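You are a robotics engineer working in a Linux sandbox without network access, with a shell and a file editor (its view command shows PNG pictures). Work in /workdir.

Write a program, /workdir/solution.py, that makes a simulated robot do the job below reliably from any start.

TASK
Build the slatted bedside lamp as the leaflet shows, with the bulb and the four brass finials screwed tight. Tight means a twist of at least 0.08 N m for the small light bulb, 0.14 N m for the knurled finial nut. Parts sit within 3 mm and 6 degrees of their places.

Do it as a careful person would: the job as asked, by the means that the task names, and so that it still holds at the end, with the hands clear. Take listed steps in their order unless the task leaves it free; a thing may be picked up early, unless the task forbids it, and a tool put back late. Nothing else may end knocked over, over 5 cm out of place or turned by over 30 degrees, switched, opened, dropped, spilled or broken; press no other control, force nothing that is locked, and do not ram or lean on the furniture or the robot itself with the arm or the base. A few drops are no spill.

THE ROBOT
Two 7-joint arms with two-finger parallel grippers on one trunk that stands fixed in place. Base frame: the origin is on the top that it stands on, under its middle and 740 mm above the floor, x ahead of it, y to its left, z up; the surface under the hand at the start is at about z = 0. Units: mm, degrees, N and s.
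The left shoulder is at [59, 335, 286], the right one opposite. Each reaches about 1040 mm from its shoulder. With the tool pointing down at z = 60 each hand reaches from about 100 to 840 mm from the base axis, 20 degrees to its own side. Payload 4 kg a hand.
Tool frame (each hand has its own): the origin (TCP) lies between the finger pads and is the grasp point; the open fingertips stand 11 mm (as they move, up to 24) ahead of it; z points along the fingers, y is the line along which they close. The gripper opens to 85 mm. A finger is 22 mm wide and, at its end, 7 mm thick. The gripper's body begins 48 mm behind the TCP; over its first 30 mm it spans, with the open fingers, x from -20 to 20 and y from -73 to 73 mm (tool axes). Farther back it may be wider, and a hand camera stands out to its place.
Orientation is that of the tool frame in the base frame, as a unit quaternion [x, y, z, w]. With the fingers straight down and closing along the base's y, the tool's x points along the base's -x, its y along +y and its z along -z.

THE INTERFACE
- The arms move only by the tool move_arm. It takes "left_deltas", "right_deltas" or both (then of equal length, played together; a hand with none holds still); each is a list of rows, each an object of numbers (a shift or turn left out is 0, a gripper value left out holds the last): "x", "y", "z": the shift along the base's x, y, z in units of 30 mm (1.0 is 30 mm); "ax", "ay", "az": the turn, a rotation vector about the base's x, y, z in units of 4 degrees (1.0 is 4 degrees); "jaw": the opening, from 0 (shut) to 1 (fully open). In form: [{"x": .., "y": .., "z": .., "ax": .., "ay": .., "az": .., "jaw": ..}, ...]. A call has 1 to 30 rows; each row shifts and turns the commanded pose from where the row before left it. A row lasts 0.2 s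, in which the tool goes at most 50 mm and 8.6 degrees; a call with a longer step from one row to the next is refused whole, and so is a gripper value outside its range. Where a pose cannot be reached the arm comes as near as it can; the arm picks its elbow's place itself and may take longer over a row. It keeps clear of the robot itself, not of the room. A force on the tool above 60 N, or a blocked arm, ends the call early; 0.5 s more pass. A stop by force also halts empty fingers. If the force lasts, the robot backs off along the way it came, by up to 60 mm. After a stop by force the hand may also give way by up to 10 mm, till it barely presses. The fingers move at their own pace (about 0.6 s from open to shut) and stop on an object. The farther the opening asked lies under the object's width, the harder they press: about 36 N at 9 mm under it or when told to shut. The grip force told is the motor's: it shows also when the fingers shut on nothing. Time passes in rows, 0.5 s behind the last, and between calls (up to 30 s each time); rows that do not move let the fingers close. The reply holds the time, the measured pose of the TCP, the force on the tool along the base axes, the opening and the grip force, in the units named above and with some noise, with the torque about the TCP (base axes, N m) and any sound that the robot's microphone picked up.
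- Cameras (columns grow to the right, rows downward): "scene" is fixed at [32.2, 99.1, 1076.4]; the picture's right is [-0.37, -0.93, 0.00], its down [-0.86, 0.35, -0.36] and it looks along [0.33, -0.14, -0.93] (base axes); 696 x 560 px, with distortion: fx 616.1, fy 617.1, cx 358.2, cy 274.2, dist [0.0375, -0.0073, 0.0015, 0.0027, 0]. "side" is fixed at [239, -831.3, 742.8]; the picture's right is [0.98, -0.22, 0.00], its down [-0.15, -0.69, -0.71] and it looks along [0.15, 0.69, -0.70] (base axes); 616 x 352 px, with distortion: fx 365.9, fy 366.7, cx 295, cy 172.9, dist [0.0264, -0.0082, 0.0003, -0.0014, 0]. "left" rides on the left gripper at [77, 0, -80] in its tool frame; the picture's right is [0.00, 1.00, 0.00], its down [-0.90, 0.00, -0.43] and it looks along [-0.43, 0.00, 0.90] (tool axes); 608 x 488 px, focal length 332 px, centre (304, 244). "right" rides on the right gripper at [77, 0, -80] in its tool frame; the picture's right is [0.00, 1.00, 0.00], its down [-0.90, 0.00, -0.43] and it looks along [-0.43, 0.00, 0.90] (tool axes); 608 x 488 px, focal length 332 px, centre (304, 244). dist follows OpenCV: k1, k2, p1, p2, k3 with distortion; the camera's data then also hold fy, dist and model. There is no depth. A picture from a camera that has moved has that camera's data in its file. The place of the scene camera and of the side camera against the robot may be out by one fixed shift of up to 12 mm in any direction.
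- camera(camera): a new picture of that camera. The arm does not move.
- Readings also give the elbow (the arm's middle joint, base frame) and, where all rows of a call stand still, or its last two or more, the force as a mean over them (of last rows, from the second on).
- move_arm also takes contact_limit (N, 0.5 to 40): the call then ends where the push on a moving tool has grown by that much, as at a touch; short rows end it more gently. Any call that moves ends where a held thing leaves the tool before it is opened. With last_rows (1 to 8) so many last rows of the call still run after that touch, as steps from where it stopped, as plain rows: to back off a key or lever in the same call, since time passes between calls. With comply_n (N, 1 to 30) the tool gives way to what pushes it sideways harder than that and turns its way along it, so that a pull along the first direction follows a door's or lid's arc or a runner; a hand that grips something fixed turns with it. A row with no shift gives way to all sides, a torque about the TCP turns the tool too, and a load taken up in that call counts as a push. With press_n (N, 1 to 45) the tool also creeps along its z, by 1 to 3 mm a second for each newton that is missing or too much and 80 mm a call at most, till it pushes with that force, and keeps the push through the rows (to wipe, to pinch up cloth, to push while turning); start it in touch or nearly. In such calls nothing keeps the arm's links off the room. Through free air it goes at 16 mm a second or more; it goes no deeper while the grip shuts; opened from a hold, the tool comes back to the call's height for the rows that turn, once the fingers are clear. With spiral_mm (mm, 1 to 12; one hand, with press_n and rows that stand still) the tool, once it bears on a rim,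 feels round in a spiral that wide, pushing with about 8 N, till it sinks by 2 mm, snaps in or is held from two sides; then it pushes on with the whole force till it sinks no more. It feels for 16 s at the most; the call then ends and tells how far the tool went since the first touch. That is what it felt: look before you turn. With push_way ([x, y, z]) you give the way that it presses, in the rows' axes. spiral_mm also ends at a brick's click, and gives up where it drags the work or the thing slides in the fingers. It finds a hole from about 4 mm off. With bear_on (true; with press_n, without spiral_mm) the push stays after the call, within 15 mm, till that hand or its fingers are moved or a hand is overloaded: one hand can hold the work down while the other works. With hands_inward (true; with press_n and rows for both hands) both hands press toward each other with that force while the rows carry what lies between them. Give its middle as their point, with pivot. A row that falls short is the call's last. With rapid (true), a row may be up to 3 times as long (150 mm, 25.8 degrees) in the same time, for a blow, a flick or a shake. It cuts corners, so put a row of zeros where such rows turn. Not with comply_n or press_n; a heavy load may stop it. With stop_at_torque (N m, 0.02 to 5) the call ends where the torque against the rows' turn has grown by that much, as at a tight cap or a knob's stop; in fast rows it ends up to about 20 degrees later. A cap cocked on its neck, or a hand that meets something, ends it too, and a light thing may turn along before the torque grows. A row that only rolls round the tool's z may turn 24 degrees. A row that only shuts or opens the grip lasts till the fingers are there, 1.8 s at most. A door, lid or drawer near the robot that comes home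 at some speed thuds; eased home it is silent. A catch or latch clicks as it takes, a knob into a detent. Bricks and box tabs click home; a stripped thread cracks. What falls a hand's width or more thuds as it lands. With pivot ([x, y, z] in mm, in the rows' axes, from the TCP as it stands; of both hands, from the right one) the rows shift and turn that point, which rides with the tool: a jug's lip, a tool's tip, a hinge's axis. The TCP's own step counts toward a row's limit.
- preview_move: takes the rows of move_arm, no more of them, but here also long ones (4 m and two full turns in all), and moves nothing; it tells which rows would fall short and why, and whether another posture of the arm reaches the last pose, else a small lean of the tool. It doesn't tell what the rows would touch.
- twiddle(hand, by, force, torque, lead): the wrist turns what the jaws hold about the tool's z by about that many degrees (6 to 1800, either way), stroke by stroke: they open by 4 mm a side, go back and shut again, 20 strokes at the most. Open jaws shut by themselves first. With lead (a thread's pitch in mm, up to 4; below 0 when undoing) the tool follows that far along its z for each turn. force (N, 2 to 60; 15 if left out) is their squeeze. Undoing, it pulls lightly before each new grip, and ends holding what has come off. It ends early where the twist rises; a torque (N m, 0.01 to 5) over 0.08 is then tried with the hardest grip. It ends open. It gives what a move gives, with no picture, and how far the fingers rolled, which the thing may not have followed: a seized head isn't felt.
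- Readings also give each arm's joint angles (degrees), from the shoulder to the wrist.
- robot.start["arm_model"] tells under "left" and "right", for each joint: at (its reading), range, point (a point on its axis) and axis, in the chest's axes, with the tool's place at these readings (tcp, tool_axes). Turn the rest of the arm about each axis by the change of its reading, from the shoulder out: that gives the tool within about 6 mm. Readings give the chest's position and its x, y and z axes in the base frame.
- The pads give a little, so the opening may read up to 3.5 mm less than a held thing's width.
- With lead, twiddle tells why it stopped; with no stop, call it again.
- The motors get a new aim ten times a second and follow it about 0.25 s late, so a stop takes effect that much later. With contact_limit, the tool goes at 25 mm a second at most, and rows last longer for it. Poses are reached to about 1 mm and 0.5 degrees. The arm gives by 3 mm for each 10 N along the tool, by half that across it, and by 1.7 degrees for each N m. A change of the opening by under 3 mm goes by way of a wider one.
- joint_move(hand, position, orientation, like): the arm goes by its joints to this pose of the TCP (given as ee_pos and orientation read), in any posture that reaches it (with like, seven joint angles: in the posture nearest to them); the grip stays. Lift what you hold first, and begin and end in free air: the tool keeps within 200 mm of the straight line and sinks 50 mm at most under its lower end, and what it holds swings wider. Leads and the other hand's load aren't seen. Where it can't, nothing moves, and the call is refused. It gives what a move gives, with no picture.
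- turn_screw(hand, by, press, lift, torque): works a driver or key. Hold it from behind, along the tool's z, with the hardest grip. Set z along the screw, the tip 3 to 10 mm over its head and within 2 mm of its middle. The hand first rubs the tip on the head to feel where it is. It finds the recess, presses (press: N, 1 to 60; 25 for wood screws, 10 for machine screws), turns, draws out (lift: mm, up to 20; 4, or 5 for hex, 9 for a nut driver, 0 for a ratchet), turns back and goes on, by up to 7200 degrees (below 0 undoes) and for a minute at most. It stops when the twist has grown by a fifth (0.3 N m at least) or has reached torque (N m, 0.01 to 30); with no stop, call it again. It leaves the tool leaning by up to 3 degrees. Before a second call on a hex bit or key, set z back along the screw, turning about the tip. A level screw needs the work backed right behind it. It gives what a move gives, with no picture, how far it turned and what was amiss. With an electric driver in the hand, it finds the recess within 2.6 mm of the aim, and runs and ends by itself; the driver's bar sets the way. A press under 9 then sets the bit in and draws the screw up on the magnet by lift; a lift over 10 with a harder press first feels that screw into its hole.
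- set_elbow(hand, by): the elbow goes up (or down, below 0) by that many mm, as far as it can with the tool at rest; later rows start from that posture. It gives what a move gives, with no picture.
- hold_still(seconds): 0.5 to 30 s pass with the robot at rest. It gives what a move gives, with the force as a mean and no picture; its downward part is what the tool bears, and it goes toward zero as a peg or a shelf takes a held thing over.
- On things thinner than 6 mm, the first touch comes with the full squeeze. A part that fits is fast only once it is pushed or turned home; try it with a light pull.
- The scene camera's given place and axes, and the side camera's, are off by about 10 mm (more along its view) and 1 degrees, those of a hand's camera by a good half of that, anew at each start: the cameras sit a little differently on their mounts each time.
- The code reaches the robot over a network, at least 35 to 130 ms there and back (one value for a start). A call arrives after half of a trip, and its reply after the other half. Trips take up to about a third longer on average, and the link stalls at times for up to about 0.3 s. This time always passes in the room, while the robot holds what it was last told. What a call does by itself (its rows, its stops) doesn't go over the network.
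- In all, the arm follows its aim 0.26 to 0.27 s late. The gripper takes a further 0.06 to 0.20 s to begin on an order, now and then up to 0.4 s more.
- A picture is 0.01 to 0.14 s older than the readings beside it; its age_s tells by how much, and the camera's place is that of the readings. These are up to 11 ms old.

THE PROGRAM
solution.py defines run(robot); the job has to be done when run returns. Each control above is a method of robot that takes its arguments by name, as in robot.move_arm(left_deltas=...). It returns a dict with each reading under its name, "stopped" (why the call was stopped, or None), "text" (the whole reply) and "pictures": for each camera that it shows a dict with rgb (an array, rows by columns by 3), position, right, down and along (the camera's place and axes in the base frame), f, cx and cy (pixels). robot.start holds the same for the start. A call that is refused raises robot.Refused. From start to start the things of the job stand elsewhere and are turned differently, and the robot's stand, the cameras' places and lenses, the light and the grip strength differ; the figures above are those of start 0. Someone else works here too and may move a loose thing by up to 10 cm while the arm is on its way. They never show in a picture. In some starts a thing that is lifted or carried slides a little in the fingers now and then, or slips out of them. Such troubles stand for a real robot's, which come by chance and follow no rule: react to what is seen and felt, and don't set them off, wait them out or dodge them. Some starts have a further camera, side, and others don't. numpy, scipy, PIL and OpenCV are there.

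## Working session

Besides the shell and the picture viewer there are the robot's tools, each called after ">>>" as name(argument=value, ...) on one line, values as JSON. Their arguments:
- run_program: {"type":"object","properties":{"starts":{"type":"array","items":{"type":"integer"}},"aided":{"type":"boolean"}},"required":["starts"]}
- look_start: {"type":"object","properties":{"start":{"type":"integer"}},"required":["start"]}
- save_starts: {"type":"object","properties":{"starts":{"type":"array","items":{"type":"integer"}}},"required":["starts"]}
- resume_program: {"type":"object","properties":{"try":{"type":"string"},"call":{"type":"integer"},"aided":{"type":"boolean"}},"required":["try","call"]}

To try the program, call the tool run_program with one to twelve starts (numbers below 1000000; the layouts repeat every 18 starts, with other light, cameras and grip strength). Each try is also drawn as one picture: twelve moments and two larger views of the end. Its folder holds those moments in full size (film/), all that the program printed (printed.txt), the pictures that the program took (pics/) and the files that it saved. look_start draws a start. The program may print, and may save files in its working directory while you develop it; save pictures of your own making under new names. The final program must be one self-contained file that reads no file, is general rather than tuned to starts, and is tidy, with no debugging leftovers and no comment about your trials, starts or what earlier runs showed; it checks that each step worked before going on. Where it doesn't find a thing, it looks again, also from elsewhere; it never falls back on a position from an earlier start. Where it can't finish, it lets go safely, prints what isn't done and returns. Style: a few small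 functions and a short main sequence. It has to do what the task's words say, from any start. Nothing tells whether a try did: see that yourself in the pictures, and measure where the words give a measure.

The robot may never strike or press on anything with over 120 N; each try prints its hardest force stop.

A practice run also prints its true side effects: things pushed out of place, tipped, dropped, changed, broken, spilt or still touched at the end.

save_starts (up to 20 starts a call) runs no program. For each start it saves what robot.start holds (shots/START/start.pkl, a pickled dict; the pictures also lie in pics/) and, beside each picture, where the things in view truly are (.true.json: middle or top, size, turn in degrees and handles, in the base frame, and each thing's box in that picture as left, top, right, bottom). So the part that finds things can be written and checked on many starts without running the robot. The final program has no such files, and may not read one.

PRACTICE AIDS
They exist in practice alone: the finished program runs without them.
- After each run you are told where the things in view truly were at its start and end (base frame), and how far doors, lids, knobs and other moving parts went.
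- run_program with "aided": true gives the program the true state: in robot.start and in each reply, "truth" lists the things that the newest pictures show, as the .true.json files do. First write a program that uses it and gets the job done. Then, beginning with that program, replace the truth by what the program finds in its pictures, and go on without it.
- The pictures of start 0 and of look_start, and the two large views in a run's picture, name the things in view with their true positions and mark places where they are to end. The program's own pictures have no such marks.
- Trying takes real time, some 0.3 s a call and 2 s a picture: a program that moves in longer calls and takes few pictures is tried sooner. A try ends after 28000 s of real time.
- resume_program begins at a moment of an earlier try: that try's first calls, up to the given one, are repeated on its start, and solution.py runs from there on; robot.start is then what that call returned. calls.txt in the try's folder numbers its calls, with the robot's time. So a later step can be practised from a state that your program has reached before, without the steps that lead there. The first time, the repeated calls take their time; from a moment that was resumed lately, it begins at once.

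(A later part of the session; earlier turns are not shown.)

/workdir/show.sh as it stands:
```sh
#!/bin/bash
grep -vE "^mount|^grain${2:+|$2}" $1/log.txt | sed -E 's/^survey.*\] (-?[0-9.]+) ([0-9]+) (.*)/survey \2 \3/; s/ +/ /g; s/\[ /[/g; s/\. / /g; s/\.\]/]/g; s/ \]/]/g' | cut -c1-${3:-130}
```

>>> run_program(starts=[200,201,202,203,204,205,206,207,208,209,210,211])

```text
start 200: the program ran to its end; ended at 1976 s after 744 calls; force stops 0; side effects: none; picture: runs/028_start200/film.png
truly, at the start (base frame, mm): lamp base middle [330.0, -100.0, 75.0], turned -90.0 degrees; frosted sleeve middle [144.0, -214.0, 52.0], turned 109.0 degrees; walnut slat middle [220.0, 368.0, 11.0], turned -122.0 degrees; walnut slat middle [184.0, 173.0, 11.0], turned -171.0 degrees; maple slat middle [408.0, -451.0, 11.0], turned 89.0 degrees; maple slat middle [187.0, -368.0, 11.0], turned 75.0 degrees; walnut slat middle [355.0, 349.0, 11.0], turned -26.0 degrees; walnut slat middle [234.0, 243.0, 11.0], turned -173.0 degrees; maple slat middle [177.0, -40.0, 11.0], turned 69.0 degrees; maple slat middle [531.0, -192.0, 11.0], turned -104.0 degrees; walnut slat middle [431.0, 106.0, 11.0], turned 0.0 degrees; walnut slat middle [467.0, -138.0, 11.0], turned 87.0 degrees; small light bulb middle [289.0, -413.0, 39.0], turned 157.0 degrees; knurled finial nut middle [317.0, -226.0, 11.0], turned 102.0 degrees; knurled finial nut middle [357.0, -304.0, 11.0], turned -12.0 degrees; knurled finial nut middle [459.0, -3.0, 11.0], turned 43.0 degrees
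truly, at the end (base frame, mm): lamp base middle [328.0, -101.0, 75.0], turned -89.0 degrees; frosted sleeve middle [328.0, -102.0, 82.0], turned -99.0 degrees; walnut slat middle [273.0, -102.0, 129.0], turned -89.0 degrees; walnut slat middle [273.0, -102.0, 85.0], turned -89.0 degrees; maple slat middle [327.0, -46.0, 107.0], turned -179.0 degrees; maple slat middle [329.0, -157.0, 107.0], turned -179.0 degrees; walnut slat middle [384.0, -100.0, 129.0], turned -89.0 degrees; walnut slat middle [384.0, -101.0, 85.0], turned -89.0 degrees; maple slat middle [327.0, -46.0, 63.0], turned 1.0 degrees; maple slat middle [330.0, -157.0, 63.0], turned -179.0 degrees; walnut slat middle [272.0, -102.0, 41.0], turned -89.0 degrees; walnut slat middle [384.0, -100.0, 41.0], turned 91.0 degrees; small light bulb middle [328.0, -101.0, 78.0], turned 124.0 degrees; knurled finial nut middle [271.0, -46.0, 151.0], turned -101.0 degrees; knurled finial nut middle [385.0, -157.0, 151.0], turned -44.0 degrees; knurled finial nut middle [273.0, -158.0, 151.0], turned -15.0 degrees

start 201: the program ran to its end; ended at 2191 s after 894 calls; force stops 0; side effects: none; picture: runs/028_start201/film.png
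truly, at the start (base frame, mm): lamp base middle [280.0, -148.0, 75.0], turned 10.0 degrees; frosted sleeve middle [398.0, -574.0, 52.0], turned 173.0 degrees; walnut slat middle [538.0, -47.0, 11.0], turned 98.0 degrees; walnut slat middle [231.0, 310.0, 11.0], turned 108.0 degrees; maple slat middle [607.0, -446.0, 11.0], turned 9.0 degrees; maple slat middle [188.0, -463.0, 11.0], turned -8.0 degrees; walnut slat middle [322.0, 249.0, 11.0], turned 110.0 degrees; walnut slat middle [207.0, 109.0, 11.0], turned -165.0 degrees; maple slat middle [292.0, -326.0, 11.0], turned -178.0 degrees; maple slat middle [243.0, -270.0, 11.0], turned 2.0 degrees; walnut slat middle [268.0, 37.0, 11.0], turned 12.0 degrees; walnut slat middle [309.0, -20.0, 11.0], turned 2.0 degrees; small light bulb middle [531.0, -195.0, 39.0], turned -2.0 degrees; knurled finial nut middle [523.0, 260.0, 11.0], turned -102.0 degrees; knurled finial nut middle [443.0, -108.0, 11.0], turned -127.0 degrees; knurled finial nut middle [376.0, 54.0, 11.0], turned -75.0 degrees
truly, at the end (base frame, mm): lamp base middle [281.0, -146.0, 75.0], turned 9.0 degrees; frosted sleeve middle [281.0, -146.0, 82.0], turned -148.0 degrees; walnut slat middle [291.0, -202.0, 85.0], turned 9.0 degrees; walnut slat middle [273.0, -91.0, 129.0], turned -171.0 degrees; maple slat middle [337.0, -138.0, 107.0], turned 99.0 degrees; maple slat middle [227.0, -156.0, 107.0], turned -81.0 degrees; walnut slat middle [290.0, -201.0, 129.0], turned -171.0 degrees; walnut slat middle [272.0, -91.0, 85.0], turned -171.0 degrees; maple slat middle [226.0, -155.0, 63.0], turned 99.0 degrees; maple slat middle [337.0, -138.0, 63.0], turned 99.0 degrees; walnut slat middle [272.0, -91.0, 41.0], turned 9.0 degrees; walnut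 slat middle [291.0, -201.0, 41.0], turned 9.0 degrees; small light bulb middle [281.0, -146.0, 78.0], turned 1.0 degrees; knurled finial nut middle [346.0, -192.0, 151.0], turned 101.0 degrees; knurled finial nut middle [328.0, -82.0, 151.0], turned -172.0 degrees; knurled finial nut middle [217.0, -100.0, 151.0], turned -135.0 degrees

start 202: the program ran to its end; ended at 751 s after 328 calls; force stops 0; side effects: none; picture: runs/028_start202/film.png
truly, at the start (base frame, mm): lamp base middle [351.0, -92.0, 75.0], turned -96.0 degrees; frosted sleeve middle [649.0, -138.0, 52.0], turned 10.0 degrees; walnut slat middle [132.0, 119.0, 11.0], turned -163.0 degrees; walnut slat middle [372.0, 348.0, 11.0], turned 165.0 degrees; maple slat middle [337.0, -278.0, 11.0], turned 8.0 degrees; maple slat middle [261.0, -367.0, 11.0], turned -26.0 degrees; walnut slat middle [316.0, 228.0, 11.0], turned -5.0 degrees; walnut slat middle [352.0, 142.0, 11.0], turned -14.0 degrees; maple slat middle [650.0, -234.0, 11.0], turned -11.0 degrees; maple slat middle [244.0, -227.0, 11.0], turned 4.0 degrees; walnut slat middle [339.0, 51.0, 11.0], turned 161.0 degrees; walnut slat middle [511.0, -46.0, 11.0], turned 107.0 degrees; small light bulb middle [468.0, -375.0, 39.0], turned -79.0 degrees; knurled finial nut middle [456.0, 77.0, 11.0], turned -14.0 degrees; knurled finial nut middle [183.0, -123.0, 11.0], turned 171.0 degrees; knurled finial nut middle [485.0, 143.0, 11.0], turned -24.0 degrees
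truly, at the end (base frame, mm): lamp base middle [351.0, -92.0, 75.0], turned -96.0 degrees; frosted sleeve middle [649.0, -138.0, 52.0], turned 10.0 degrees; walnut slat middle [132.0, 119.0, 11.0], turned -163.0 degrees; walnut slat middle [372.0, 348.0, 11.0], turned 165.0 degrees; maple slat middle [337.0, -278.0, 11.0], turned 8.0 degrees; maple slat middle [261.0, -367.0, 11.0], turned -26.0 degrees; walnut slat middle [316.0, 228.0, 11.0], turned -5.0 degrees; walnut slat middle [352.0, 142.0, 11.0], turned -14.0 degrees; maple slat middle [650.0, -234.0, 11.0], turned -11.0 degrees; maple slat middle [244.0, -227.0, 11.0], turned 4.0 degrees; walnut slat middle [339.0, 51.0, 11.0], turned 161.0 degrees; walnut slat middle [511.0, -46.0, 11.0], turned 107.0 degrees; small light bulb middle [351.0, -92.0, 78.0], turned 21.0 degrees; knurled finial nut middle [456.0, 77.0, 11.0], turned -14.0 degrees; knurled finial nut middle [183.0, -123.0, 11.0], turned 171.0 degrees; knurled finial nut middle [485.0, 143.0, 11.0], turned -24.0 degrees
Not mounted: sleeve
Not mounted: walnut
Not mounted: walnut
Not mounted: maple
Not mounted: maple
Not mounted: walnut
Not mounted: walnut
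Not mounted: maple
Not mounted: maple
Not mounted: walnut
Not mounted: walnut
Not mounted: nut
Not mounted: nut
Not mounted: nut
Not mounted: nut

start 203: the program ran to its end; ended at 1839 s after 688 calls; force stops 0; side effects: none; picture: runs/028_start203/film.png
truly, at the start (base frame, mm): lamp base middle [366.0, -18.0, 75.0], turned -82.0 degrees; frosted sleeve middle [237.0, -179.0, 52.0], turned 40.0 degrees; walnut slat middle [381.0, 401.0, 11.0], turned -99.0 degrees; walnut slat middle [261.0, 309.0, 11.0], turned -4.0 degrees; maple slat middle [368.0, -486.0, 11.0], turned -116.0 degrees; maple slat middle [477.0, -315.0, 11.0], turned -15.0 degrees; walnut slat middle [295.0, 236.0, 11.0], turned -21.0 degrees; walnut slat middle [423.0, 144.0, 11.0], turned 174.0 degrees; maple slat middle [515.0, -8.0, 11.0], turned -98.0 degrees; maple slat middle [567.0, -179.0, 11.0], turned -29.0 degrees; walnut slat middle [143.0, 27.0, 11.0], turned -171.0 degrees; walnut slat middle [490.0, 370.0, 11.0], turned -147.0 degrees; small light bulb middle [339.0, -337.0, 39.0], turned -96.0 degrees; knurled finial nut middle [455.0, 190.0, 11.0], turned 100.0 degrees; knurled finial nut middle [538.0, 125.0, 11.0], turned 83.0 degrees; knurled finial nut middle [191.0, -56.0, 11.0], turned 30.0 degrees
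truly, at the end (base frame, mm): lamp base middle [366.0, -18.0, 75.0], turned -81.0 degrees; frosted sleeve middle [365.0, -19.0, 82.0], turned 0.0 degrees; walnut slat middle [311.0, -26.0, 129.0], turned 99.0 degrees; walnut slat middle [421.0, -9.0, 85.0], turned -81.0 degrees; maple slat middle [357.0, 37.0, 107.0], turned 9.0 degrees; maple slat middle [374.0, -73.0, 107.0], turned 9.0 degrees; walnut slat middle [310.0, -27.0, 85.0], turned -81.0 degrees; walnut slat middle [421.0, -10.0, 41.0], turned 98.0 degrees; maple slat middle [357.0, 37.0, 63.0], turned -171.0 degrees; maple slat middle [375.0, -73.0, 63.0], turned 9.0 degrees; walnut slat middle [311.0, -27.0, 41.0], turned 99.0 degrees; walnut slat middle [421.0, -9.0, 129.0], turned 99.0 degrees; small light bulb middle [366.0, -18.0, 78.0], turned -84.0 degrees; knurled finial nut middle [430.0, -65.0, 151.0], turned 18.0 degrees; knurled finial nut middle [319.0, -82.0, 151.0], turned 134.0 degrees; knurled finial nut middle [302.0, 29.0, 151.0], turned 36.0 degrees

start 204: the program ran to its end; ended at 1752 s after 649 calls; force stops 0; side effects: none; picture: runs/028_start204/film.png
truly, at the start (base frame, mm): lamp base middle [368.0, -228.0, 75.0], turned -179.0 degrees; frosted sleeve middle [375.0, -637.0, 52.0], turned -154.0 degrees; walnut slat middle [214.0, 218.0, 11.0], turned -142.0 degrees; walnut slat middle [428.0, 155.0, 11.0], turned -137.0 degrees; maple slat middle [519.0, -592.0, 11.0], turned -75.0 degrees; maple slat middle [556.0, -355.0, 11.0], turned -157.0 degrees; walnut slat middle [399.0, 44.0, 11.0], turned 178.0 degrees; walnut slat middle [269.0, -14.0, 11.0], turned 2.0 degrees; maple slat middle [294.0, -470.0, 11.0], turned -172.0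 degrees; maple slat middle [168.0, -601.0, 11.0], turned -155.0 degrees; walnut slat middle [229.0, -67.0, 11.0], turned 8.0 degrees; walnut slat middle [187.0, -250.0, 11.0], turned 46.0 degrees; small light bulb middle [548.0, -452.0, 39.0], turned -47.0 degrees; knurled finial nut middle [494.0, -114.0, 11.0], turned -10.0 degrees; knurled finial nut middle [540.0, -258.0, 11.0], turned -161.0 degrees; knurled finial nut middle [531.0, 99.0, 11.0], turned -46.0 degrees
truly, at the end (base frame, mm): lamp base middle [369.0, -229.0, 75.0], turned 179.0 degrees; frosted sleeve middle [368.0, -229.0, 82.0], turned -106.0 degrees; walnut slat middle [370.0, -173.0, 129.0], turned 179.0 degrees; walnut slat middle [368.0, -284.0, 129.0], turned 179.0 degrees; maple slat middle [313.0, -228.0, 107.0], turned 89.0 degrees; maple slat middle [425.0, -229.0, 63.0], turned -90.0 degrees; walnut slat middle [369.0, -284.0, 85.0], turned 179.0 degrees; walnut slat middle [370.0, -173.0, 85.0], turned -1.0 degrees; maple slat middle [314.0, -228.0, 63.0], turned -90.0 degrees; maple slat middle [425.0, -229.0, 107.0], turned 89.0 degrees; walnut slat middle [370.0, -173.0, 41.0], turned -1.0 degrees; walnut slat middle [369.0, -285.0, 41.0], turned -1.0 degrees; small light bulb middle [369.0, -229.0, 78.0], turned -32.0 degrees; knurled finial nut middle [314.0, -172.0, 151.0], turned -62.0 degrees; knurled finial nut middle [313.0, -284.0, 151.0], turned 176.0 degrees; knurled finial nut middle [425.0, -286.0, 151.0], turned -125.0 degrees

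start 205: the program ran to its end; ended at 2109 s after 860 calls; force stops 0; side effects: none; picture: runs/028_start205/film.png
truly, at the start (base frame, mm): lamp base middle [339.0, -97.0, 75.0], turned -94.0 degrees; frosted sleeve middle [509.0, -364.0, 52.0], turned 41.0 degrees; walnut slat middle [443.0, 290.0, 11.0], turned 139.0 degrees; walnut slat middle [205.0, 258.0, 11.0], turned -5.0 degrees; maple slat middle [276.0, -403.0, 11.0], turned 0.0 degrees; maple slat middle [282.0, -303.0, 11.0], turned -28.0 degrees; walnut slat middle [473.0, -23.0, 11.0], turned -75.0 degrees; walnut slat middle [350.0, 174.0, 11.0], turned -9.0 degrees; maple slat middle [291.0, -483.0, 11.0], turned 3.0 degrees; maple slat middle [178.0, -119.0, 11.0], turned -53.0 degrees; walnut slat middle [53.0, 86.0, 11.0], turned 2.0 degrees; walnut slat middle [194.0, 41.0, 11.0], turned -7.0 degrees; small light bulb middle [149.0, -269.0, 39.0], turned -33.0 degrees; knurled finial nut middle [289.0, 369.0, 11.0], turned -19.0 degrees; knurled finial nut middle [396.0, 66.0, 11.0], turned 100.0 degrees; knurled finial nut middle [290.0, 320.0, 11.0], turned 105.0 degrees
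truly, at the end (base frame, mm): lamp base middle [338.0, -100.0, 75.0], turned -94.0 degrees; frosted sleeve middle [338.0, -100.0, 82.0], turned 33.0 degrees; walnut slat middle [282.0, -96.0, 129.0], turned 86.0 degrees; walnut slat middle [393.0, -104.0, 129.0], turned 86.0 degrees; maple slat middle [333.0, -155.0, 107.0], turned -4.0 degrees; maple slat middle [333.0, -155.0, 63.0], turned 176.0 degrees; walnut slat middle [393.0, -104.0, 41.0], turned -94.0 degrees; walnut slat middle [282.0, -95.0, 85.0], turned -95.0 degrees; maple slat middle [342.0, -44.0, 107.0], turned -4.0 degrees; maple slat middle [342.0, -44.0, 63.0], turned -4.0 degrees; walnut slat middle [394.0, -103.0, 85.0], turned 86.0 degrees; walnut slat middle [282.0, -95.0, 41.0], turned -94.0 degrees; small light bulb middle [338.0, -100.0, 78.0], turned 44.0 degrees; knurled finial nut middle [389.0, -160.0, 151.0], turned 135.0 degrees; knurled finial nut middle [286.0, -39.0, 151.0], turned 36.0 degrees; knurled finial nut middle [278.0, -151.0, 151.0], turned 1.0 degrees

start 206: the program ran to its end; ended at 2107 s after 779 calls; force stops 0; side effects: none; picture: runs/028_start206/film.png
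truly, at the start (base frame, mm): lamp base middle [380.0, -50.0, 75.0], turned -90.0 degrees; frosted sleeve middle [517.0, -439.0, 52.0], turned 13.0 degrees; walnut slat middle [423.0, 281.0, 11.0], turned 173.0 degrees; walnut slat middle [501.0, -11.0, 11.0], turned -87.0 degrees; maple slat middle [314.0, -236.0, 11.0], turned -4.0 degrees; maple slat middle [382.0, -459.0, 11.0], turned -177.0 degrees; walnut slat middle [284.0, 79.0, 11.0], turned -175.0 degrees; walnut slat middle [329.0, 208.0, 11.0], turned 8.0 degrees; maple slat middle [574.0, -116.0, 11.0], turned 109.0 degrees; maple slat middle [290.0, -339.0, 11.0], turned 12.0 degrees; walnut slat middle [278.0, 145.0, 11.0], turned 12.0 degrees; walnut slat middle [142.0, 211.0, 11.0], turned -5.0 degrees; small light bulb middle [316.0, -178.0, 39.0], turned -25.0 degrees; knurled finial nut middle [199.0, -121.0, 11.0], turned 75.0 degrees; knurled finial nut middle [462.0, 172.0, 11.0], turned -103.0 degrees; knurled finial nut middle [257.0, 339.0, 11.0], turned 124.0 degrees
truly, at the end (base frame, mm): lamp base middle [380.0, -51.0, 75.0], turned -90.0 degrees; frosted sleeve middle [381.0, -52.0, 82.0], turned 30.0 degrees; walnut slat middle [435.0, -50.0, 129.0], turned 90.0 degrees; walnut slat middle [435.0, -50.0, 41.0], turned -89.0 degrees; maple slat middle [380.0, 6.0, 63.0], turned 1.0 degrees; maple slat middle [380.0, 5.0, 107.0], turned -180.0 degrees; walnut slat middle [324.0, -51.0, 41.0], turned 90.0 degrees; walnut slat middle [435.0, -50.0, 85.0], turned -90.0 degrees; maple slat middle [380.0, -107.0, 63.0], turned 0.0 degrees; maple slat middle [380.0, -107.0, 107.0], turned -179.0 degrees; walnut slat middle [323.0, -51.0, 85.0], turned -89.0 degrees; walnut slat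 middle [324.0, -51.0, 129.0], turned -90.0 degrees; small light bulb middle [380.0, -51.0, 78.0], turned 67.0 degrees; knurled finial nut middle [323.0, 5.0, 151.0], turned 86.0 degrees; knurled finial nut middle [324.0, -107.0, 151.0], turned 174.0 degrees; knurled finial nut middle [436.0, -106.0, 151.0], turned -28.0 degrees

start 207: the program ran to its end; ended at 1826 s after 698 calls; force stops 0; side effects: none; picture: runs/028_start207/film.png
truly, at the start (base frame, mm): lamp base middle [295.0, -103.0, 75.0], turned 113.0 degrees; frosted sleeve middle [455.0, -315.0, 52.0], turned 174.0 degrees; walnut slat middle [215.0, 429.0, 11.0], turned 94.0 degrees; walnut slat middle [475.0, 182.0, 11.0], turned 57.0 degrees; maple slat middle [273.0, -353.0, 11.0], turned 5.0 degrees; maple slat middle [305.0, -436.0, 11.0], turned -12.0 degrees; walnut slat middle [188.0, 224.0, 11.0], turned 179.0 degrees; walnut slat middle [246.0, 160.0, 11.0], turned 25.0 degrees; maple slat middle [253.0, -298.0, 11.0], turned 176.0 degrees; maple slat middle [96.0, -127.0, 11.0], turned 151.0 degrees; walnut slat middle [353.0, 306.0, 11.0], turned -89.0 degrees; walnut slat middle [441.0, -23.0, 11.0], turned -86.0 degrees; small light bulb middle [621.0, -246.0, 39.0], turned 21.0 degrees; knurled finial nut middle [518.0, 395.0, 11.0], turned -101.0 degrees; knurled finial nut middle [507.0, -71.0, 11.0], turned -135.0 degrees; knurled finial nut middle [296.0, 78.0, 11.0], turned -84.0 degrees
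truly, at the end (base frame, mm): lamp base middle [296.0, -103.0, 75.0], turned 113.0 degrees; frosted sleeve middle [296.0, -104.0, 82.0], turned -170.0 degrees; walnut slat middle [244.0, -124.0, 129.0], turned 113.0 degrees; walnut slat middle [244.0, -125.0, 85.0], turned -67.0 degrees; maple slat middle [317.0, -154.0, 107.0], turned 23.0 degrees; maple slat middle [275.0, -52.0, 107.0], turned 23.0 degrees; walnut slat middle [347.0, -81.0, 85.0], turned -67.0 degrees; walnut slat middle [245.0, -125.0, 41.0], turned -67.0 degrees; maple slat middle [274.0, -52.0, 63.0], turned -158.0 degrees; maple slat middle [318.0, -155.0, 63.0], turned -157.0 degrees; walnut slat middle [347.0, -82.0, 129.0], turned -67.0 degrees; walnut slat middle [347.0, -81.0, 41.0], turned -67.0 degrees; small light bulb middle [296.0, -103.0, 78.0], turned 36.0 degrees; knurled finial nut middle [326.0, -30.0, 151.0], turned 148.0 degrees; knurled finial nut middle [266.0, -176.0, 151.0], turned 165.0 degrees; knurled finial nut middle [223.0, -73.0, 151.0], turned -138.0 degrees

start 208: the program ran to its end; ended at 1879 s after 693 calls; force stops 0; side effects: none; picture: runs/028_start208/film.png
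truly, at the start (base frame, mm): lamp base middle [394.0, -101.0, 75.0], turned 179.0 degrees; frosted sleeve middle [364.0, -259.0, 52.0], turned 177.0 degrees; walnut slat middle [219.0, 275.0, 11.0], turned 45.0 degrees; walnut slat middle [369.0, 260.0, 11.0], turned 89.0 degrees; maple slat middle [272.0, -549.0, 11.0], turned 116.0 degrees; maple slat middle [252.0, -351.0, 11.0], turned -159.0 degrees; walnut slat middle [225.0, 84.0, 11.0], turned 2.0 degrees; walnut slat middle [452.0, 163.0, 11.0], turned -60.0 degrees; maple slat middle [602.0, -207.0, 11.0], turned 171.0 degrees; maple slat middle [559.0, -352.0, 11.0], turned 48.0 degrees; walnut slat middle [329.0, 34.0, 11.0], turned -4.0 degrees; walnut slat middle [205.0, -138.0, 11.0], turned 60.0 degrees; small light bulb middle [526.0, -37.0, 39.0], turned -160.0 degrees; knurled finial nut middle [423.0, 274.0, 11.0], turned 67.0 degrees; knurled finial nut middle [436.0, 56.0, 11.0], turned 132.0 degrees; knurled finial nut middle [516.0, -103.0, 11.0], turned 118.0 degrees
truly, at the end (base frame, mm): lamp base middle [389.0, -103.0, 75.0], turned 175.0 degrees; frosted sleeve middle [388.0, -104.0, 82.0], turned 158.0 degrees; walnut slat middle [384.0, -159.0, 129.0], turned -5.0 degrees; walnut slat middle [394.0, -48.0, 129.0], turned 175.0 degrees; maple slat middle [333.0, -98.0, 107.0], turned -95.0 degrees; maple slat middle [444.0, -108.0, 63.0], turned 85.0 degrees; walnut slat middle [384.0, -159.0, 85.0], turned -5.0 degrees; walnut slat middle [394.0, -48.0, 85.0], turned -4.0 degrees; maple slat middle [333.0, -98.0, 63.0], turned -95.0 degrees; maple slat middle [444.0, -108.0, 107.0], turned 85.0 degrees; walnut slat middle [393.0, -47.0, 41.0], turned -5.0 degrees; walnut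 slat middle [384.0, -159.0, 41.0], turned 175.0 degrees; small light bulb middle [389.0, -103.0, 78.0], turned 46.0 degrees; knurled finial nut middle [338.0, -43.0, 151.0], turned -41.0 degrees; knurled finial nut middle [440.0, -164.0, 151.0], turned 52.0 degrees; knurled finial nut middle [328.0, -154.0, 151.0], turned 102.0 degrees

start 209: the program ran to its end; ended at 2467 s after 1007 calls; force stops 0; side effects: none; picture: runs/028_start209/film.png
truly, at the start (base frame, mm): lamp base middle [380.0, -50.0, 75.0], turned -90.0 degrees; frosted sleeve middle [547.0, -381.0, 52.0], turned 99.0 degrees; walnut slat middle [400.0, 311.0, 11.0], turned -179.0 degrees; walnut slat middle [226.0, 327.0, 11.0], turned -144.0 degrees; maple slat middle [283.0, -417.0, 11.0], turned -72.0 degrees; maple slat middle [444.0, -427.0, 11.0], turned -111.0 degrees; walnut slat middle [302.0, 247.0, 11.0], turned 0.0 degrees; walnut slat middle [310.0, 178.0, 11.0], turned -7.0 degrees; maple slat middle [191.0, -266.0, 11.0], turned 173.0 degrees; maple slat middle [305.0, -196.0, 11.0], turned -11.0 degrees; walnut slat middle [297.0, 128.0, 11.0], turned -5.0 degrees; walnut slat middle [186.0, -22.0, 11.0], turned -62.0 degrees; small light bulb middle [514.0, -113.0, 39.0], turned -156.0 degrees; knurled finial nut middle [406.0, 97.0, 11.0], turned 116.0 degrees; knurled finial nut middle [492.0, 195.0, 11.0], turned 29.0 degrees; knurled finial nut middle [243.0, 80.0, 11.0], turned 42.0 degrees
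truly, at the end (base frame, mm): lamp base middle [380.0, -50.0, 75.0], turned -91.0 degrees; frosted sleeve middle [379.0, -50.0, 82.0], turned -166.0 degrees; walnut slat middle [435.0, -51.0, 129.0], turned 89.0 degrees; walnut slat middle [324.0, -49.0, 129.0], turned -91.0 degrees; maple slat middle [381.0, 6.0, 107.0], turned 179.0 degrees; maple slat middle [379.0, -105.0, 107.0], turned 179.0 degrees; walnut slat middle [435.0, -50.0, 85.0], turned -91.0 degrees; walnut slat middle [324.0, -48.0, 85.0], turned -91.0 degrees; maple slat middle [379.0, -105.0, 63.0], turned 179.0 degrees; maple slat middle [381.0, 6.0, 63.0], turned -1.0 degrees; walnut slat middle [324.0, -49.0, 41.0], turned -91.0 degrees; walnut slat middle [436.0, -50.0, 41.0], turned -91.0 degrees; small light bulb middle [380.0, -50.0, 78.0], turned -129.0 degrees; knurled finial nut middle [325.0, 7.0, 151.0], turned 128.0 degrees; knurled finial nut middle [435.0, -107.0, 151.0], turned -41.0 degrees; knurled finial nut middle [323.0, -105.0, 151.0], turned 31.0 degrees

start 210: the program ran to its end; ended at 3485 s after 1490 calls; force stops 0; side effects: none; picture: runs/028_start210/film.png
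truly, at the start (base frame, mm): lamp base middle [268.0, -140.0, 75.0], turned 90.0 degrees; frosted sleeve middle [571.0, -388.0, 52.0], turned -134.0 degrees; walnut slat middle [398.0, 316.0, 11.0], turned 39.0 degrees; walnut slat middle [216.0, 141.0, 11.0], turned 2.0 degrees; maple slat middle [408.0, -580.0, 11.0], turned 180.0 degrees; maple slat middle [203.0, -400.0, 11.0], turned 169.0 degrees; walnut slat middle [257.0, 210.0, 11.0], turned -13.0 degrees; walnut slat middle [299.0, 98.0, 11.0], turned -5.0 degrees; maple slat middle [573.0, -288.0, 11.0], turned 179.0 degrees; maple slat middle [375.0, -299.0, 11.0], turned -166.0 degrees; walnut slat middle [287.0, 34.0, 11.0], turned 4.0 degrees; walnut slat middle [328.0, -28.0, 11.0], turned -4.0 degrees; small light bulb middle [513.0, -148.0, 39.0], turned 149.0 degrees; knurled finial nut middle [409.0, -104.0, 11.0], turned 162.0 degrees; knurled finial nut middle [415.0, -153.0, 11.0], turned 160.0 degrees; knurled finial nut middle [423.0, 157.0, 11.0], turned -93.0 degrees
truly, at the end (base frame, mm): lamp base middle [266.0, -142.0, 75.0], turned 88.0 degrees; frosted sleeve middle [268.0, -141.0, 82.0], turned -124.0 degrees; walnut slat middle [211.0, -140.0, 129.0], turned -92.0 degrees; walnut slat middle [322.0, -144.0, 85.0], turned 88.0 degrees; maple slat middle [265.0, -197.0, 107.0], turned 178.0 degrees; maple slat middle [269.0, -86.0, 107.0], turned 178.0 degrees; walnut slat middle [322.0, -143.0, 129.0], turned 88.0 degrees; walnut slat middle [211.0, -139.0, 85.0], turned -92.0 degrees; maple slat middle [265.0, -198.0, 63.0], turned 178.0 degrees; maple slat middle [268.0, -86.0, 63.0], turned 178.0 degrees; walnut slat middle [211.0, -140.0, 41.0], turned -92.0 degrees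; walnut slat middle [323.0, -144.0, 41.0], turned -92.0 degrees; small light bulb middle [266.0, -142.0, 78.0], turned 136.0 degrees; knurled finial nut middle [213.0, -84.0, 151.0], turned -99.0 degrees; knurled finial nut middle [421.0, -59.0, 11.0], turned 2.0 degrees; knurled finial nut middle [320.0, -200.0, 151.0], turned -180.0 degrees
Not mounted: nut

start 211: the program ran to its end; ended at 1910 s after 1051 calls; force stops 0; side effects: none; picture: runs/028_start211/film.png
truly, at the start (base frame, mm): lamp base middle [359.0, -43.0, 75.0], turned -71.0 degrees; frosted sleeve middle [562.0, -346.0, 52.0], turned -24.0 degrees; walnut slat middle [429.0, 397.0, 11.0], turned 11.0 degrees; walnut slat middle [402.0, 302.0, 11.0], turned -19.0 degrees; maple slat middle [236.0, -424.0, 11.0], turned -137.0 degrees; maple slat middle [171.0, -224.0, 11.0], turned 81.0 degrees; walnut slat middle [516.0, 133.0, 11.0], turned -109.0 degrees; walnut slat middle [326.0, 236.0, 11.0], turned -173.0 degrees; maple slat middle [575.0, -178.0, 11.0], turned -42.0 degrees; maple slat middle [336.0, -244.0, 11.0], turned -132.0 degrees; walnut slat middle [240.0, 143.0, 11.0], turned -2.0 degrees; walnut slat middle [178.0, -17.0, 11.0], turned 112.0 degrees; small light bulb middle [538.0, -58.0, 39.0], turned -64.0 degrees; knurled finial nut middle [470.0, 236.0, 11.0], turned 168.0 degrees; knurled finial nut middle [219.0, 240.0, 11.0], turned -159.0 degrees; knurled finial nut middle [286.0, 325.0, 11.0], turned -41.0 degrees
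truly, at the end (base frame, mm): lamp base middle [359.0, -43.0, 75.0], turned -72.0 degrees; frosted sleeve middle [358.0, -44.0, 82.0], turned -11.0 degrees; walnut slat middle [412.0, -26.0, 129.0], turned -72.0 degrees; walnut slat middle [412.0, -26.0, 85.0], turned -72.0 degrees; maple slat middle [376.0, -96.0, 107.0], turned 18.0 degrees; maple slat middle [376.0, -96.0, 63.0], turned 18.0 degrees; walnut slat middle [226.0, -67.0, 34.0], turned -146.0 degrees; walnut slat middle [305.0, -60.0, 85.0], turned 108.0 degrees; maple slat middle [342.0, 10.0, 107.0], turned 18.0 degrees; maple slat middle [341.0, 11.0, 63.0], turned -162.0 degrees; walnut slat middle [305.0, -61.0, 41.0], turned -72.0 degrees; walnut slat middle [412.0, -25.0, 41.0], turned 108.0 degrees; small light bulb middle [359.0, -43.0, 78.0], turned -81.0 degrees; knurled finial nut middle [470.0, 236.0, 11.0], turned 168.0 degrees; knurled finial nut middle [219.0, 240.0, 11.0], turned -159.0 degrees; knurled finial nut middle [286.0, 325.0, 11.0], turned -41.0 degrees
Not mounted: walnut
Not mounted: nut
Not mounted: nut
Not mounted: nut
Not mounted: nut
```

```bash
cd /workdir; ./show.sh runs/028_start202 | head -50; for s in 200 201 203 204 205 206 207 208 209 210 211; do echo == $s; grep -E "TROUBLE|^    >|make room|aside|refused|searched|square|spiral" runs/028_start$s/log.txt | grep -v "rose to the torque\|strokes slip\|20 strokes" | cut -c1-150 | head -14; done
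```

```text
survey 16 wa[316 228] wa[339 52] wa[352 142] wa[512 -46] nu[439 221] nu[457 77] nu[485 144] wa[372 348] wa[133 119] nu[184 -123] m
plan bulb [468 -375] right -192 True 8 [-0 0 52] 0 159.41 @78.0
 seen True False [-0.14 -0.19] -0.09 1.0
 seen True False [-0.07 0.23] -0.49 0.82
 at [0.24 -0.41 0.3]
 held 44.0 [0.46 -0.03] 0.0 0.74
 lamp [351.48 -92.31] 84.1 0.9
 slide 44.0 [0.17 0.73 0.52] [0.76 -0.18 0.01] 0.57
 before [np.float64(0.18)]
 lined [-0.4 0.45] [0.09 -0.17 0.22] 59.11
 lower 43 47.0
 pressed 47.01
 twiddle 990.0 41.2 63.9
 > the twist at the wrist rose to the torque asked for None [350.6 -92.3 93.1] 63.9
 twiddle 71.0 41.3 63.9
 lamp [351.2 -91.69] 84.08 0.91
 check [np.float64(0.98)]
TROUBLE no suitable part is in sight and in reach @226.2
survey 15 wa[352 142] wa[316 228] wa[339 51] wa[512 -46] nu[439 221] nu[457 77] nu[485 144] wa[372 348] wa[132 119] ma[245 -227] n
TROUBLE no suitable part is in sight and in reach @311.7
 new sleeve True [229.79 -235.71 0] 0.83
 new sleeve True [391.11 -905.25 0] 0.83
survey 18 wa[132 119] wa[316 228] wa[512 -46] wa[339 51] wa[352 142] nu[457 77] nu[439 221] nu[485 144] wa[372 348] ma[245 -227] n
plan sleeveL [391 -905] right 0 False 121 [49 0 38] 40 431.86 @409.8
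 seen False True [1.4 4.96] -3.3 0.0
TROUBLE no suitable part is in sight and in reach @441.1
survey 15 wa[339 51] wa[316 228] wa[352 142] wa[512 -46] wa[372 348] nu[439 221] nu[485 144] nu[457 77] wa[133 119] nu[184 -123] m
TROUBLE no suitable part is in sight and in reach @522.4
survey 15 wa[352 142] wa[316 228] wa[339 51] wa[512 -46] nu[439 221] nu[457 77] nu[485 143] wa[373 347] wa[132 119] ma[245 -227] n
TROUBLE no suitable part is in sight and in reach @622.4
 new sleeve True [230.03 -235.69 0] 0.83
 new sleeve True [385.76 -904.97 0] 0.83
survey 18 wa[132 119] wa[339 52] wa[316 228] wa[512 -46] wa[352 142] nu[439 221] nu[458 77] nu[485 144] wa[372 348] ma[245 -227] n
plan sleeveL [386 -905] right -180 False 123 [50 0 37] 50 428.13 @717.4
 seen False True [0 0] 0.0 0.0
TROUBLE no suitable part is in sight and in reach @746.5
== 200
  aside [ 330. -450.    0.] 90.0 42.97
  aside [270.  90.   0.] 0.0 42.7
    > stopped in row 3 (left hand): it sank and bears again, or is held from two  None [ 330.5 -100.9  130.4] 57.0
  spiral 29.36
  aside [ 210. -300.    0.] 90.0 40.97
  aside [210. 300.   0.] -90.0 40.97
    > stopped in row 3 (right hand): it sank and bears again, or is held from two None [272.2 -46.5 172.6] 21.4
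  spiral 145.09
    > stopped in row 3 (right hand): it sank and bears again, or is held from two None [ 275.  -157.9  173.9] 22.1
  spiral 145.69
    > stopped in row 3 (right hand): it sank and bears again, or is held from two None [ 384.4 -157.   173.5] 21.6
  spiral 145.08
== 201
make room
  aside [420. 180.   0.] 45.0 38.59
  spiral 29.74
  aside [ 360. -330.    0.] 45.0 39.84
  aside [ 330. -450.    0.] 45.0 67.73
TROUBLE the walnut does not go into its place @1040.7
  aside [270.  30.   0.] -135.0 40.11
  aside [240. 270.   0.] 0.0 59.41
    > stopped in row 3 (left hand): it sank and bears again, or is held from two  None [ 345.  -192.3  172.7] 21.6
  spiral 148.83
== 203
  aside [270. 270.   0.] -225.0 80.43
    > stopped in row 3 (left hand): it sank and bears again, or is held from two  None [317.6 -81.  173.5] 21.3
  spiral 145.58
  aside [180. 210.   0.] -225.0 66.48
    > stopped in row 3 (right hand): it sank and bears again, or is held from two None [411.2  44.8 172.9] 20.9
  spiral 144.86
== 204
  aside [180.  60.   0.] -135.0 45.46
    > stopped in row 3 (right hand): it sank and bears again, or is held from two None [ 422.9 -172.2  173. ] 21.7
  spiral 145.12
    > stopped in row 3 (right hand): it sank and bears again, or is held from two None [ 311.4 -172.1  172.9] 22.1
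  spiral 145.42
    > stopped in row 3 (right hand): it sank and bears again, or is held from two None [ 423.2 -285.5  173.8] 21.4
  spiral 145.91
== 205
  aside [ 510. -210.    0.] -90.0 48.81
    > stopped in row 3 (right hand): it sank and bears again, or is held from two None [338.7 -97.3  99.1] 43.1
  spiral 46.19
    > stopped in row 3 (right hand): it sank and bears again, or is held from two None [336.8 -98.  129.9] 57.4
  spiral 29.94
  aside [ 270. -270.    0.] 0.0 48.71
TROUBLE a part slipped out of the fingers @655.3
  aside [150. 120.   0.] -180.0 59.79
  aside [ 360. -390.    0.] -180.0 45.84
  aside [300. 270.   0.] 90.0 71.62
    > stopped in row 3 (right hand): it sank and bears again, or is held from two None [ 278.7 -149.9  174.9] 21.8
  spiral 145.6
  aside [360. 330.   0.] 90.0 134.66
  aside [180. 300.   0.] -225.0 49.29
== 206
  aside [ 360. -330.    0.] 90.0 45.84
  aside [180. 210.   0.] 45.0 52.54
TROUBLE no suitable part is in sight and in reach @921.1
    > stopped in row 3 (right hand): it sank and bears again, or is held from two None [322.3   5.3 172.8] 21.5
  spiral 145.07
  aside [270. 270.   0.] -225.0 120.33
    > stopped in row 3 (right hand): it sank and bears again, or is held from two None [ 434.3 -106.1  173.3] 21.6
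  spiral 145.31
  aside [180. 300.   0.] -225.0 57.41
== 207
  aside [180.  30.   0.] -135.0 42.97
  aside [ 360. -360.    0.] -225.0 38.59
  aside [210. 300.   0.] -225.0 42.6
    > stopped in row 3 (left hand): it sank and bears again, or is held from two  None [325.6 -30.9 173.3] 21.7
  spiral 146.39
== 208
  square 3.08
    > stopped in row 3 (right hand): it sank and bears again, or is held from two None [ 391.9 -101.7  130.2] 56.6
  spiral 30.51
  aside [ 270. -270.    0.] -225.0 59.03
    > stopped in row 3 (right hand): it sank and bears again, or is held from two None [ 327.4 -154.3  172.6] 21.9
  spiral 145.55
    > stopped in row 3 (left hand): it sank and bears again, or is held from two  None [338.5 -43.7 173.4] 21.1
  spiral 144.42
== 209
  square 2.87
    > stopped in row 14 (right hand): the held thing left the tool; the commanded None [ 545.5 -379.3  259.7] 50.5
TROUBLE a part slipped out of the fingers @268.8
  aside [ 540. -420.    0.] 45.0 39.35
    > stopped in row 5 (right hand): the held thing left the tool; the commanded  None [ 540.7 -417.6  200.6] 50.5
TROUBLE a part slipped out of the fingers @452.9
  spiral 36.14
  spiral 35.66
    > stopped in row 3 (right hand): it sank and bears again, or is held from two None [383.  -48.9 131.1] 55.9
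  spiral 31.66
    > stopped in row 5 (right hand): the held thing left the tool; the commanded  None [ 302.2 -198.4  130.4] 0.1
TROUBLE a part slipped out of the fingers @810.6
  aside [ 330. -450.    0.] 45.0 52.43
    > stopped in row 10 (right hand): the held thing left the tool; the commanded None [ 330.6 -451.5  167.7] 0.0
== 210
  aside [510. -30.   0.] 90.0 37.73
  aside [ 330. -450.    0.] 45.0 66.48
    > stopped (right hand): the held thing left the tool; the commanded pose is n None [ 282.6 -432.3  274.9] 0.0
TROUBLE a part slipped out of the fingers @514.6
  aside [ 330. -450.    0.] 45.0 71.84
  aside [450.  60.   0.] 0.0 37.24
  refused [394.93  59.5  280.  ] 0.12
    > stopped in row 5 (right hand): the held thing left the tool; the commanded  None [ 415.7 -154.3  129.9] 6.7
TROUBLE a part slipped out of the fingers @1380.5
  spiral 149.47
  spiral 149.88
  spiral 150.02
TROUBLE the nut does not go into its place @1576.0
  aside [ 360. -300.    0.] 90.0 45.84
== 211
    > stopped in row 2 (left hand): the held thing left the tool; the commanded p None [305.8 -57.4 230.2] 0.0
TROUBLE a part slipped out of the fingers @547.6
  aside [ 330. -450.    0.] 45.0 147.67
    > stopped (right hand): the held thing left the tool; the commanded pose is n None [ 385.5 -162.2  281.4] 0.1
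TROUBLE a part slipped out of the fingers @823.7
  refused [399.16 -20.   361.01] 44.68
  aside [510.  60.   0.] -225.0 60.38
TROUBLE no suitable part is in sight and in reach @1050.3
TROUBLE no suitable part is in sight and in reach @1165.5
TROUBLE no suitable part is in sight and in reach @1266.9
TROUBLE no suitable part is in sight and in reach @1451.8
TROUBLE no suitable part is in sight and in reach @1526.2
TROUBLE no suitable part is in sight and in reach @1617.7
TROUBLE no suitable part is in sight and in reach @1710.2
```

```bash
cd /workdir && ./show.sh runs/028_start204 "twiddle|twist at|seen" | sed 's/np.float64//g' | tail -56; ./show.sh runs/028_start208 "twiddle|twist at|seen" | sed 's/np.float64//g' | sed -n 2,26p
```

```text
 lined [-0 0.19] [0.07 -0.04 0.17] 153.33
 lower 130 137.1
 lower 130 130.4
 lower 114.0 118.3
 lamp [367.05 -228.52] 0.1 0.77
 check [(0.98)]
plan nut [498 -196] right -195 True 10 [-0 -0 28] 0 22.54 @831.9
 at [-0.07 0.26 0.1]
 held 21.7 [0.13 0.18] 0.0 0.9
 lamp [367.17 -228.52] 0.12 0.77
 slide 21.7 [-0 0 -0.58] [0 0 0] 1.0
 before [(0.13)]
 lined [0.02 0.29] [0.12 -0.02 0.16] 154.02
 lower 142 149.2
 > stopped in row 3 (right hand): it sank and bears again, or is held from two None [422.9 -172.2 173] 21.7
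 spiral 145.12
 pressed 145.13
 lamp [368.35 -227.89] -0.07 0.71
 check [(0.81)]
plan nut [493 -115] right -147 True 9 [0 -0 28] 0 30.38 @1052.3
 at [-0.89 -0.06 0.3]
 held 22.1 [0.47 0.1] 0.0 0.85
 lamp [368.15 -227.94] 0.01 0.79
 slide 22.1 [0 0 -0.28] [0 0 0] 0.91
 before [(0.21)]
 lined [-0.26 0.06] [0.12 0.34 0.03] 152.82
 lower 142 149.5
 > stopped in row 3 (right hand): it sank and bears again, or is held from two None [311.4 -172.1 172.9] 22.1
 spiral 145.42
 pressed 145.42
 lamp [367.65 -227.66] -0.03 0.73
 check [(0.74)]
plan nut [539 -258] right -178 True 9 [-0 -0 28] 0 42.97 @1284.9
 at [-0.23 0.24 0]
 held 21.1 [0.23 0.17] 0.0 0.9
 lamp [367.5 -227.44] -0.0 0.78
 slide 21.1 [0 0 -0.23] [0 0 0] 0.97
 before [(0.26)]
 lined [0.89 0.19] [-0.12 -0.35 -0.44] 152.97
 lower 142 145.7
 pressed 145.67
 lamp [367.26 -227.79] -0.0 0.76
 check [(0.8)]
plan nut [531 99] right -126 True 12 [0 0 28] 0 20.06 @1515.4
 at [-0.76 0 -0.5]
 held 21.7 [0.42 -0.15] 0.0 0.61
 lamp [367.07 -227.77] -0.01 0.78
 slide 21.7 [0 -0 0.11] [0 0 0] 1.0
 before [(0.11)]
 lined [0.29 -0.48] [-0.11 0.23 0.23] 153.01
 lower 142 149.8
 > stopped in row 3 (right hand): it sank and bears again, or is held from two None [423.2 -285.5 173.8] 21.4
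 spiral 145.91
 pressed 145.91
 lamp [368.78 -228.37] -0.53 0.71
 check [(0.68)]
plan bulb [525 -38] right -28 True 19 [0 -0 53] 0 13.95 @77.0
 at [0.22 -0.02 0.7]
 held 43.5 [0.28 0.84] 0.0 0.72
 lamp [392.63 -101.66] -180.66 0.89
 slide 43.3 [1.14 2.35 2.33] [2.44 -1.19 0.01] 0.76
 before [(0.37)]
 lined [0.29 0.03] [0.27 0.37 -0.15] 58.03
 lower 43 48.1
 square 3.08
 pressed 48.13
 lamp [392.42 -101.67] -181.1 0.94
 check [(0.95)]
plan sleeve [363 -259] right -163 True 7 [0 -0 100] 0 24.16 @238.8
 at [-0.03 0.4 0.2]
 held 57.1 [0.1 0.62] 0.0 0.98
 lamp [392.05 -102.39] -181.05 0.82
 slide 56.6 [0 0 0.41] [0 0 0] 0.92
 before [(0.25)]
 lined [0.13 -0.16] [-0 0.11 -0.09] 38.71
 lower 26 37.4
 > stopped in row 3 (right hand): it sank and bears again, or is held from two None [391.9 -101.7 130.2] 56.6
 spiral 30.51
 lamp [392 -102.21] -181.03 0.93
 check [(1.0)]
plan walnut [329 33] left -184 True 30 [-10 0 30] 0 9.84 @292.5
```

```bash
cd /workdir && grep -n -A12 "^plan nut" runs/019_start6/log.txt | cut -c1-120 | head -40; grep -n "def line_up" -A28 lamp_v2.py; grep -n "def pick" -A45 lamp_v2.py
```

```text
182:plan nut right [ 497. -196.] -188 True 11 [ 0.  0. 28.] 19.68
183-  seen [-0.   -0.59  0.  ] 0
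184-  held 21.6 [-0.39  0.4   0.  ] 0.0 0.72
185-  ref [ 1.07 -0.   -1.29] 0.84
186-  lamp [ 368.5  -228.87] -0.44 0.56
187-  carried 21.6 [ 1.54  0.   -2.46] 0.87 0.65
188-  lined [0.16 0.15] [ 0.24  0.32 -0.28] 152.9
189-    > 774.7 stopped in row 5 (right hand): the force on the tool changed by as much as was asked; the commanded pose
190-  lower 142 146.0
191-  pressed 145.9
192-  twiddle 840.8 950.0 6 143.2 32.7
193-  twiddle 913.1 900.0 6 142.0 32.0
194-    > 959.4 the twist at the wrist rose to the torque asked for None [ 424.4 -172.7  168.5] 31.4
--
199:plan nut right [ 493. -115.] -148 True 9 [ 0.  0. 28.] 34.38
200-  seen [-0.33  0.43  0.  ] 0
201-  held 22.1 [-0.52  0.52  0.  ] 0.0 0.71
202-  ref [ 1.29  0.   -1.94] 0.88
203-  lamp [ 368.63 -228.41] -0.36 0.59
204-  carried 22.1 [ 1.46  0.   -2.32] 0.91 0.67
205-  lined [-0.03 -0.18] [-0.03 -0.11  0.22] 153.6
206-    > 993.7 stopped in row 6 (right hand): the force on the tool changed by as much as was asked; the commanded pose
207-  lower 142 146.1
208-  pressed 146.0
209-  twiddle 1056.1 880.0 6 143.3 32.8
210-  twiddle 1126.6 900.0 6 142.4 32.8
211-    > 1176.9 the twist at the wrist rose to the torque asked for None [ 312.3 -172.1  169.8] 33.0
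--
216:plan nut right [ 539. -259.] -174 True 9 [ 0.  0. 28.] 37.24
217-  seen [0.04 0.34 0.  ] 0
218-  held 21.1 [-0.48  0.72  0.  ] 0.0 0.81
219-  ref [-4.57  0.    4.37] 0.5
220-  lamp [ 368.11 -228.75] -0.18 0.58
221-  carried 21.1 [ 1.5   0.   -1.88] 0.94 0.69
222-  lined [0.16 0.07] [ 0.36  0.17 -0.07] 153.1
223-    > 1209.6 stopped in row 6 (right hand): the force on the tool changed by as much as was asked; the commanded pos
224-  lower 142 145.7
225-  pressed 145.7
226-  twiddle 1271.7 880.0 6 144.3 31.9
227-  twiddle 1342.1 900.0 6 140.6 31.9
723:def line_up(table, arm, part, entry):
724-    """Looks at the lamp and the held part, then brings the part just above its way in."""
725-    for _ in range(3):
726-        ways = ways_to_place(table, arm, part)
727-        if not ways:
728-            raise Trouble("the lamp is out of this arm's reach")
729-        arm.travel(table.lamp_view((table.lamp * ways[0]).yaw))
730-        view = arm.look()
731-        if table.measure_lamp(view):
732-            break
733-    pose = arm.tool * arm.held
734-    p, s = arm.measure(view, pose, (6, 3, 2), (0, 2)); log("  carried", arm.gap, (pose.inv() * p).pos, s, arm.measure(view, pose, (2,), (0, 1))[1])
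735-    goal = table.lamp * ways[0]
736-    arm.move(goal.at(max(arm.foot() - 50, 175)) * arm.held.inv())
737-    for height in (20, 11, 6, 3):
738-        if arm.move(goal.at(entry + height) * arm.held.inv(), 5, contact_limit=4):
739-            break
740-    e = goal.inv() * arm.tool * arm.held
741-    log("  lined", e.pos[:2], e.rot.as_rotvec(degrees=True), arm.foot())
742-    return goal
743-
744-
745-def wiggle(arm, attempt):
746-    """Sweeps the held slat to and fro under a light push, so that the rods find its holes."""
747-    t = np.linspace(0, 2 * np.pi, 11)[:, None]
748-    sweep, rock = np.r_[spin(70 * attempt).apply([3.5, 0, 0]), 0, 0, 0], np.r_[np.zeros(5), 1.2 * (-1) ** attempt]
749-    arm.play(np.diff(np.sin(t) * sweep + np.sin(2 * t) * rock, axis=0), press_n=3)
750-
751-
630:def pick(table, arm, thing, tool):
631-    """Takes up a part and measures how it sits in the fingers; gives False if things have been moved."""
632-    table.failed_grasps.append((arm, tool))
633-    tool, grip = approach(table, arm, thing, tool), GRIPS[thing.kind]
634-    if tool is None:
635-        return False
636-    for height in (45, 30):
637-        arm.move(tool * Pose([0, 0, -height]))
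638-    if arm.move(tool, 5, contact_limit=8) or norm(arm.tool.pos - tool.pos) > 4:
639-        raise Trouble(f"the fingers did not get round the {thing.kind}")
640-    arm.grip(grip.squeeze)
641-    if abs(arm.gap - grip.width + 1) > 3.5:
642-        raise Trouble(f"the fingers missed the {thing.kind}")
643-    arm.part = thing
644-    centred = Pose(arm.tool(arm.tool.inv()(thing.pose.pos) * [1, 0, 1]), spin(arm.tool.yaw)).at(0)
645-    view = arm.look()
646-    pose, score = arm.measure(view, centred, (6, 3, 2), (0, 1, 2, 5) if thing.kind in SLATS else (0, 1))
647-    log("  held", arm.gap, (centred.inv() * pose).pos, round(wrap(pose.yaw - centred.yaw), 2), round(score, 2))
648-    p, s = arm.measure(view, pose.at(0), (6, 3, 2), (0, 2)); log("  ref", (pose.at(0).inv() * p).pos, s)
649-    if score < 0.3:
650-        arm.release(grip.opening)
651-        raise Trouble(f"the {thing.kind} is not where it should be in the fingers")
652-    arm.held = arm.tool.inv() * pose.at(0)
653-    table.things.remove(thing)
654-    table.failed_grasps.pop()
655-    arm.move(hover(arm.tool), 20)
656-    return True
657-
658-
659-def set_aside(table, arm, takers):
660-    """Puts the held part on a free spot that one of the takers can pick it from."""
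661-    kind, room, hand = arm.part.kind, table.clearance(table.things, table.built), arm.held.inv()
662-    size = np.ptp(SHAPES[kind][0], axis=0) / 2
663-    points = np.vstack([hand(hand_points(GRIPS[kind].opening))[::7], filled(-size[0], size[0], -size[1], size[1], 0, 0)])
664-    spots = [Pose([x, y, 0], spin(yaw)) for x in range(150, 560, 30) for y in range(-450, 331, 30)
665-             if room(np.array([[x, y, 0]])) > 35 and norm([x, y, 0] - table.lamp.pos) > 170 for yaw in range(0, 360, 45)]
666-    spots.sort(key=lambda spot: norm(spot.pos - arm.tool.pos) / 20 - 2 * min(room(spot(points)), 35))
667-    spot = next((spot for spot in spots if arm.reaches(spot * hand)
668-                 and any(t.reaches(spot * grasp(kind)) and norm(spot.pos - t.shoulder) > 410 for t in takers)), None)
669-    if spot is None:
670-        raise Trouble("there is no free spot on the table")
671-    log("  aside", spot.pos, spot.yaw, room(spot(points)))
672-    arm.travel(spot.at(30) * hand)
673-    arm.lower(-3)
674-    table.things.append(Thing(kind, (arm.tool * arm.held).at(0)))
675-    arm.release(GRIPS[kind].opening)
```

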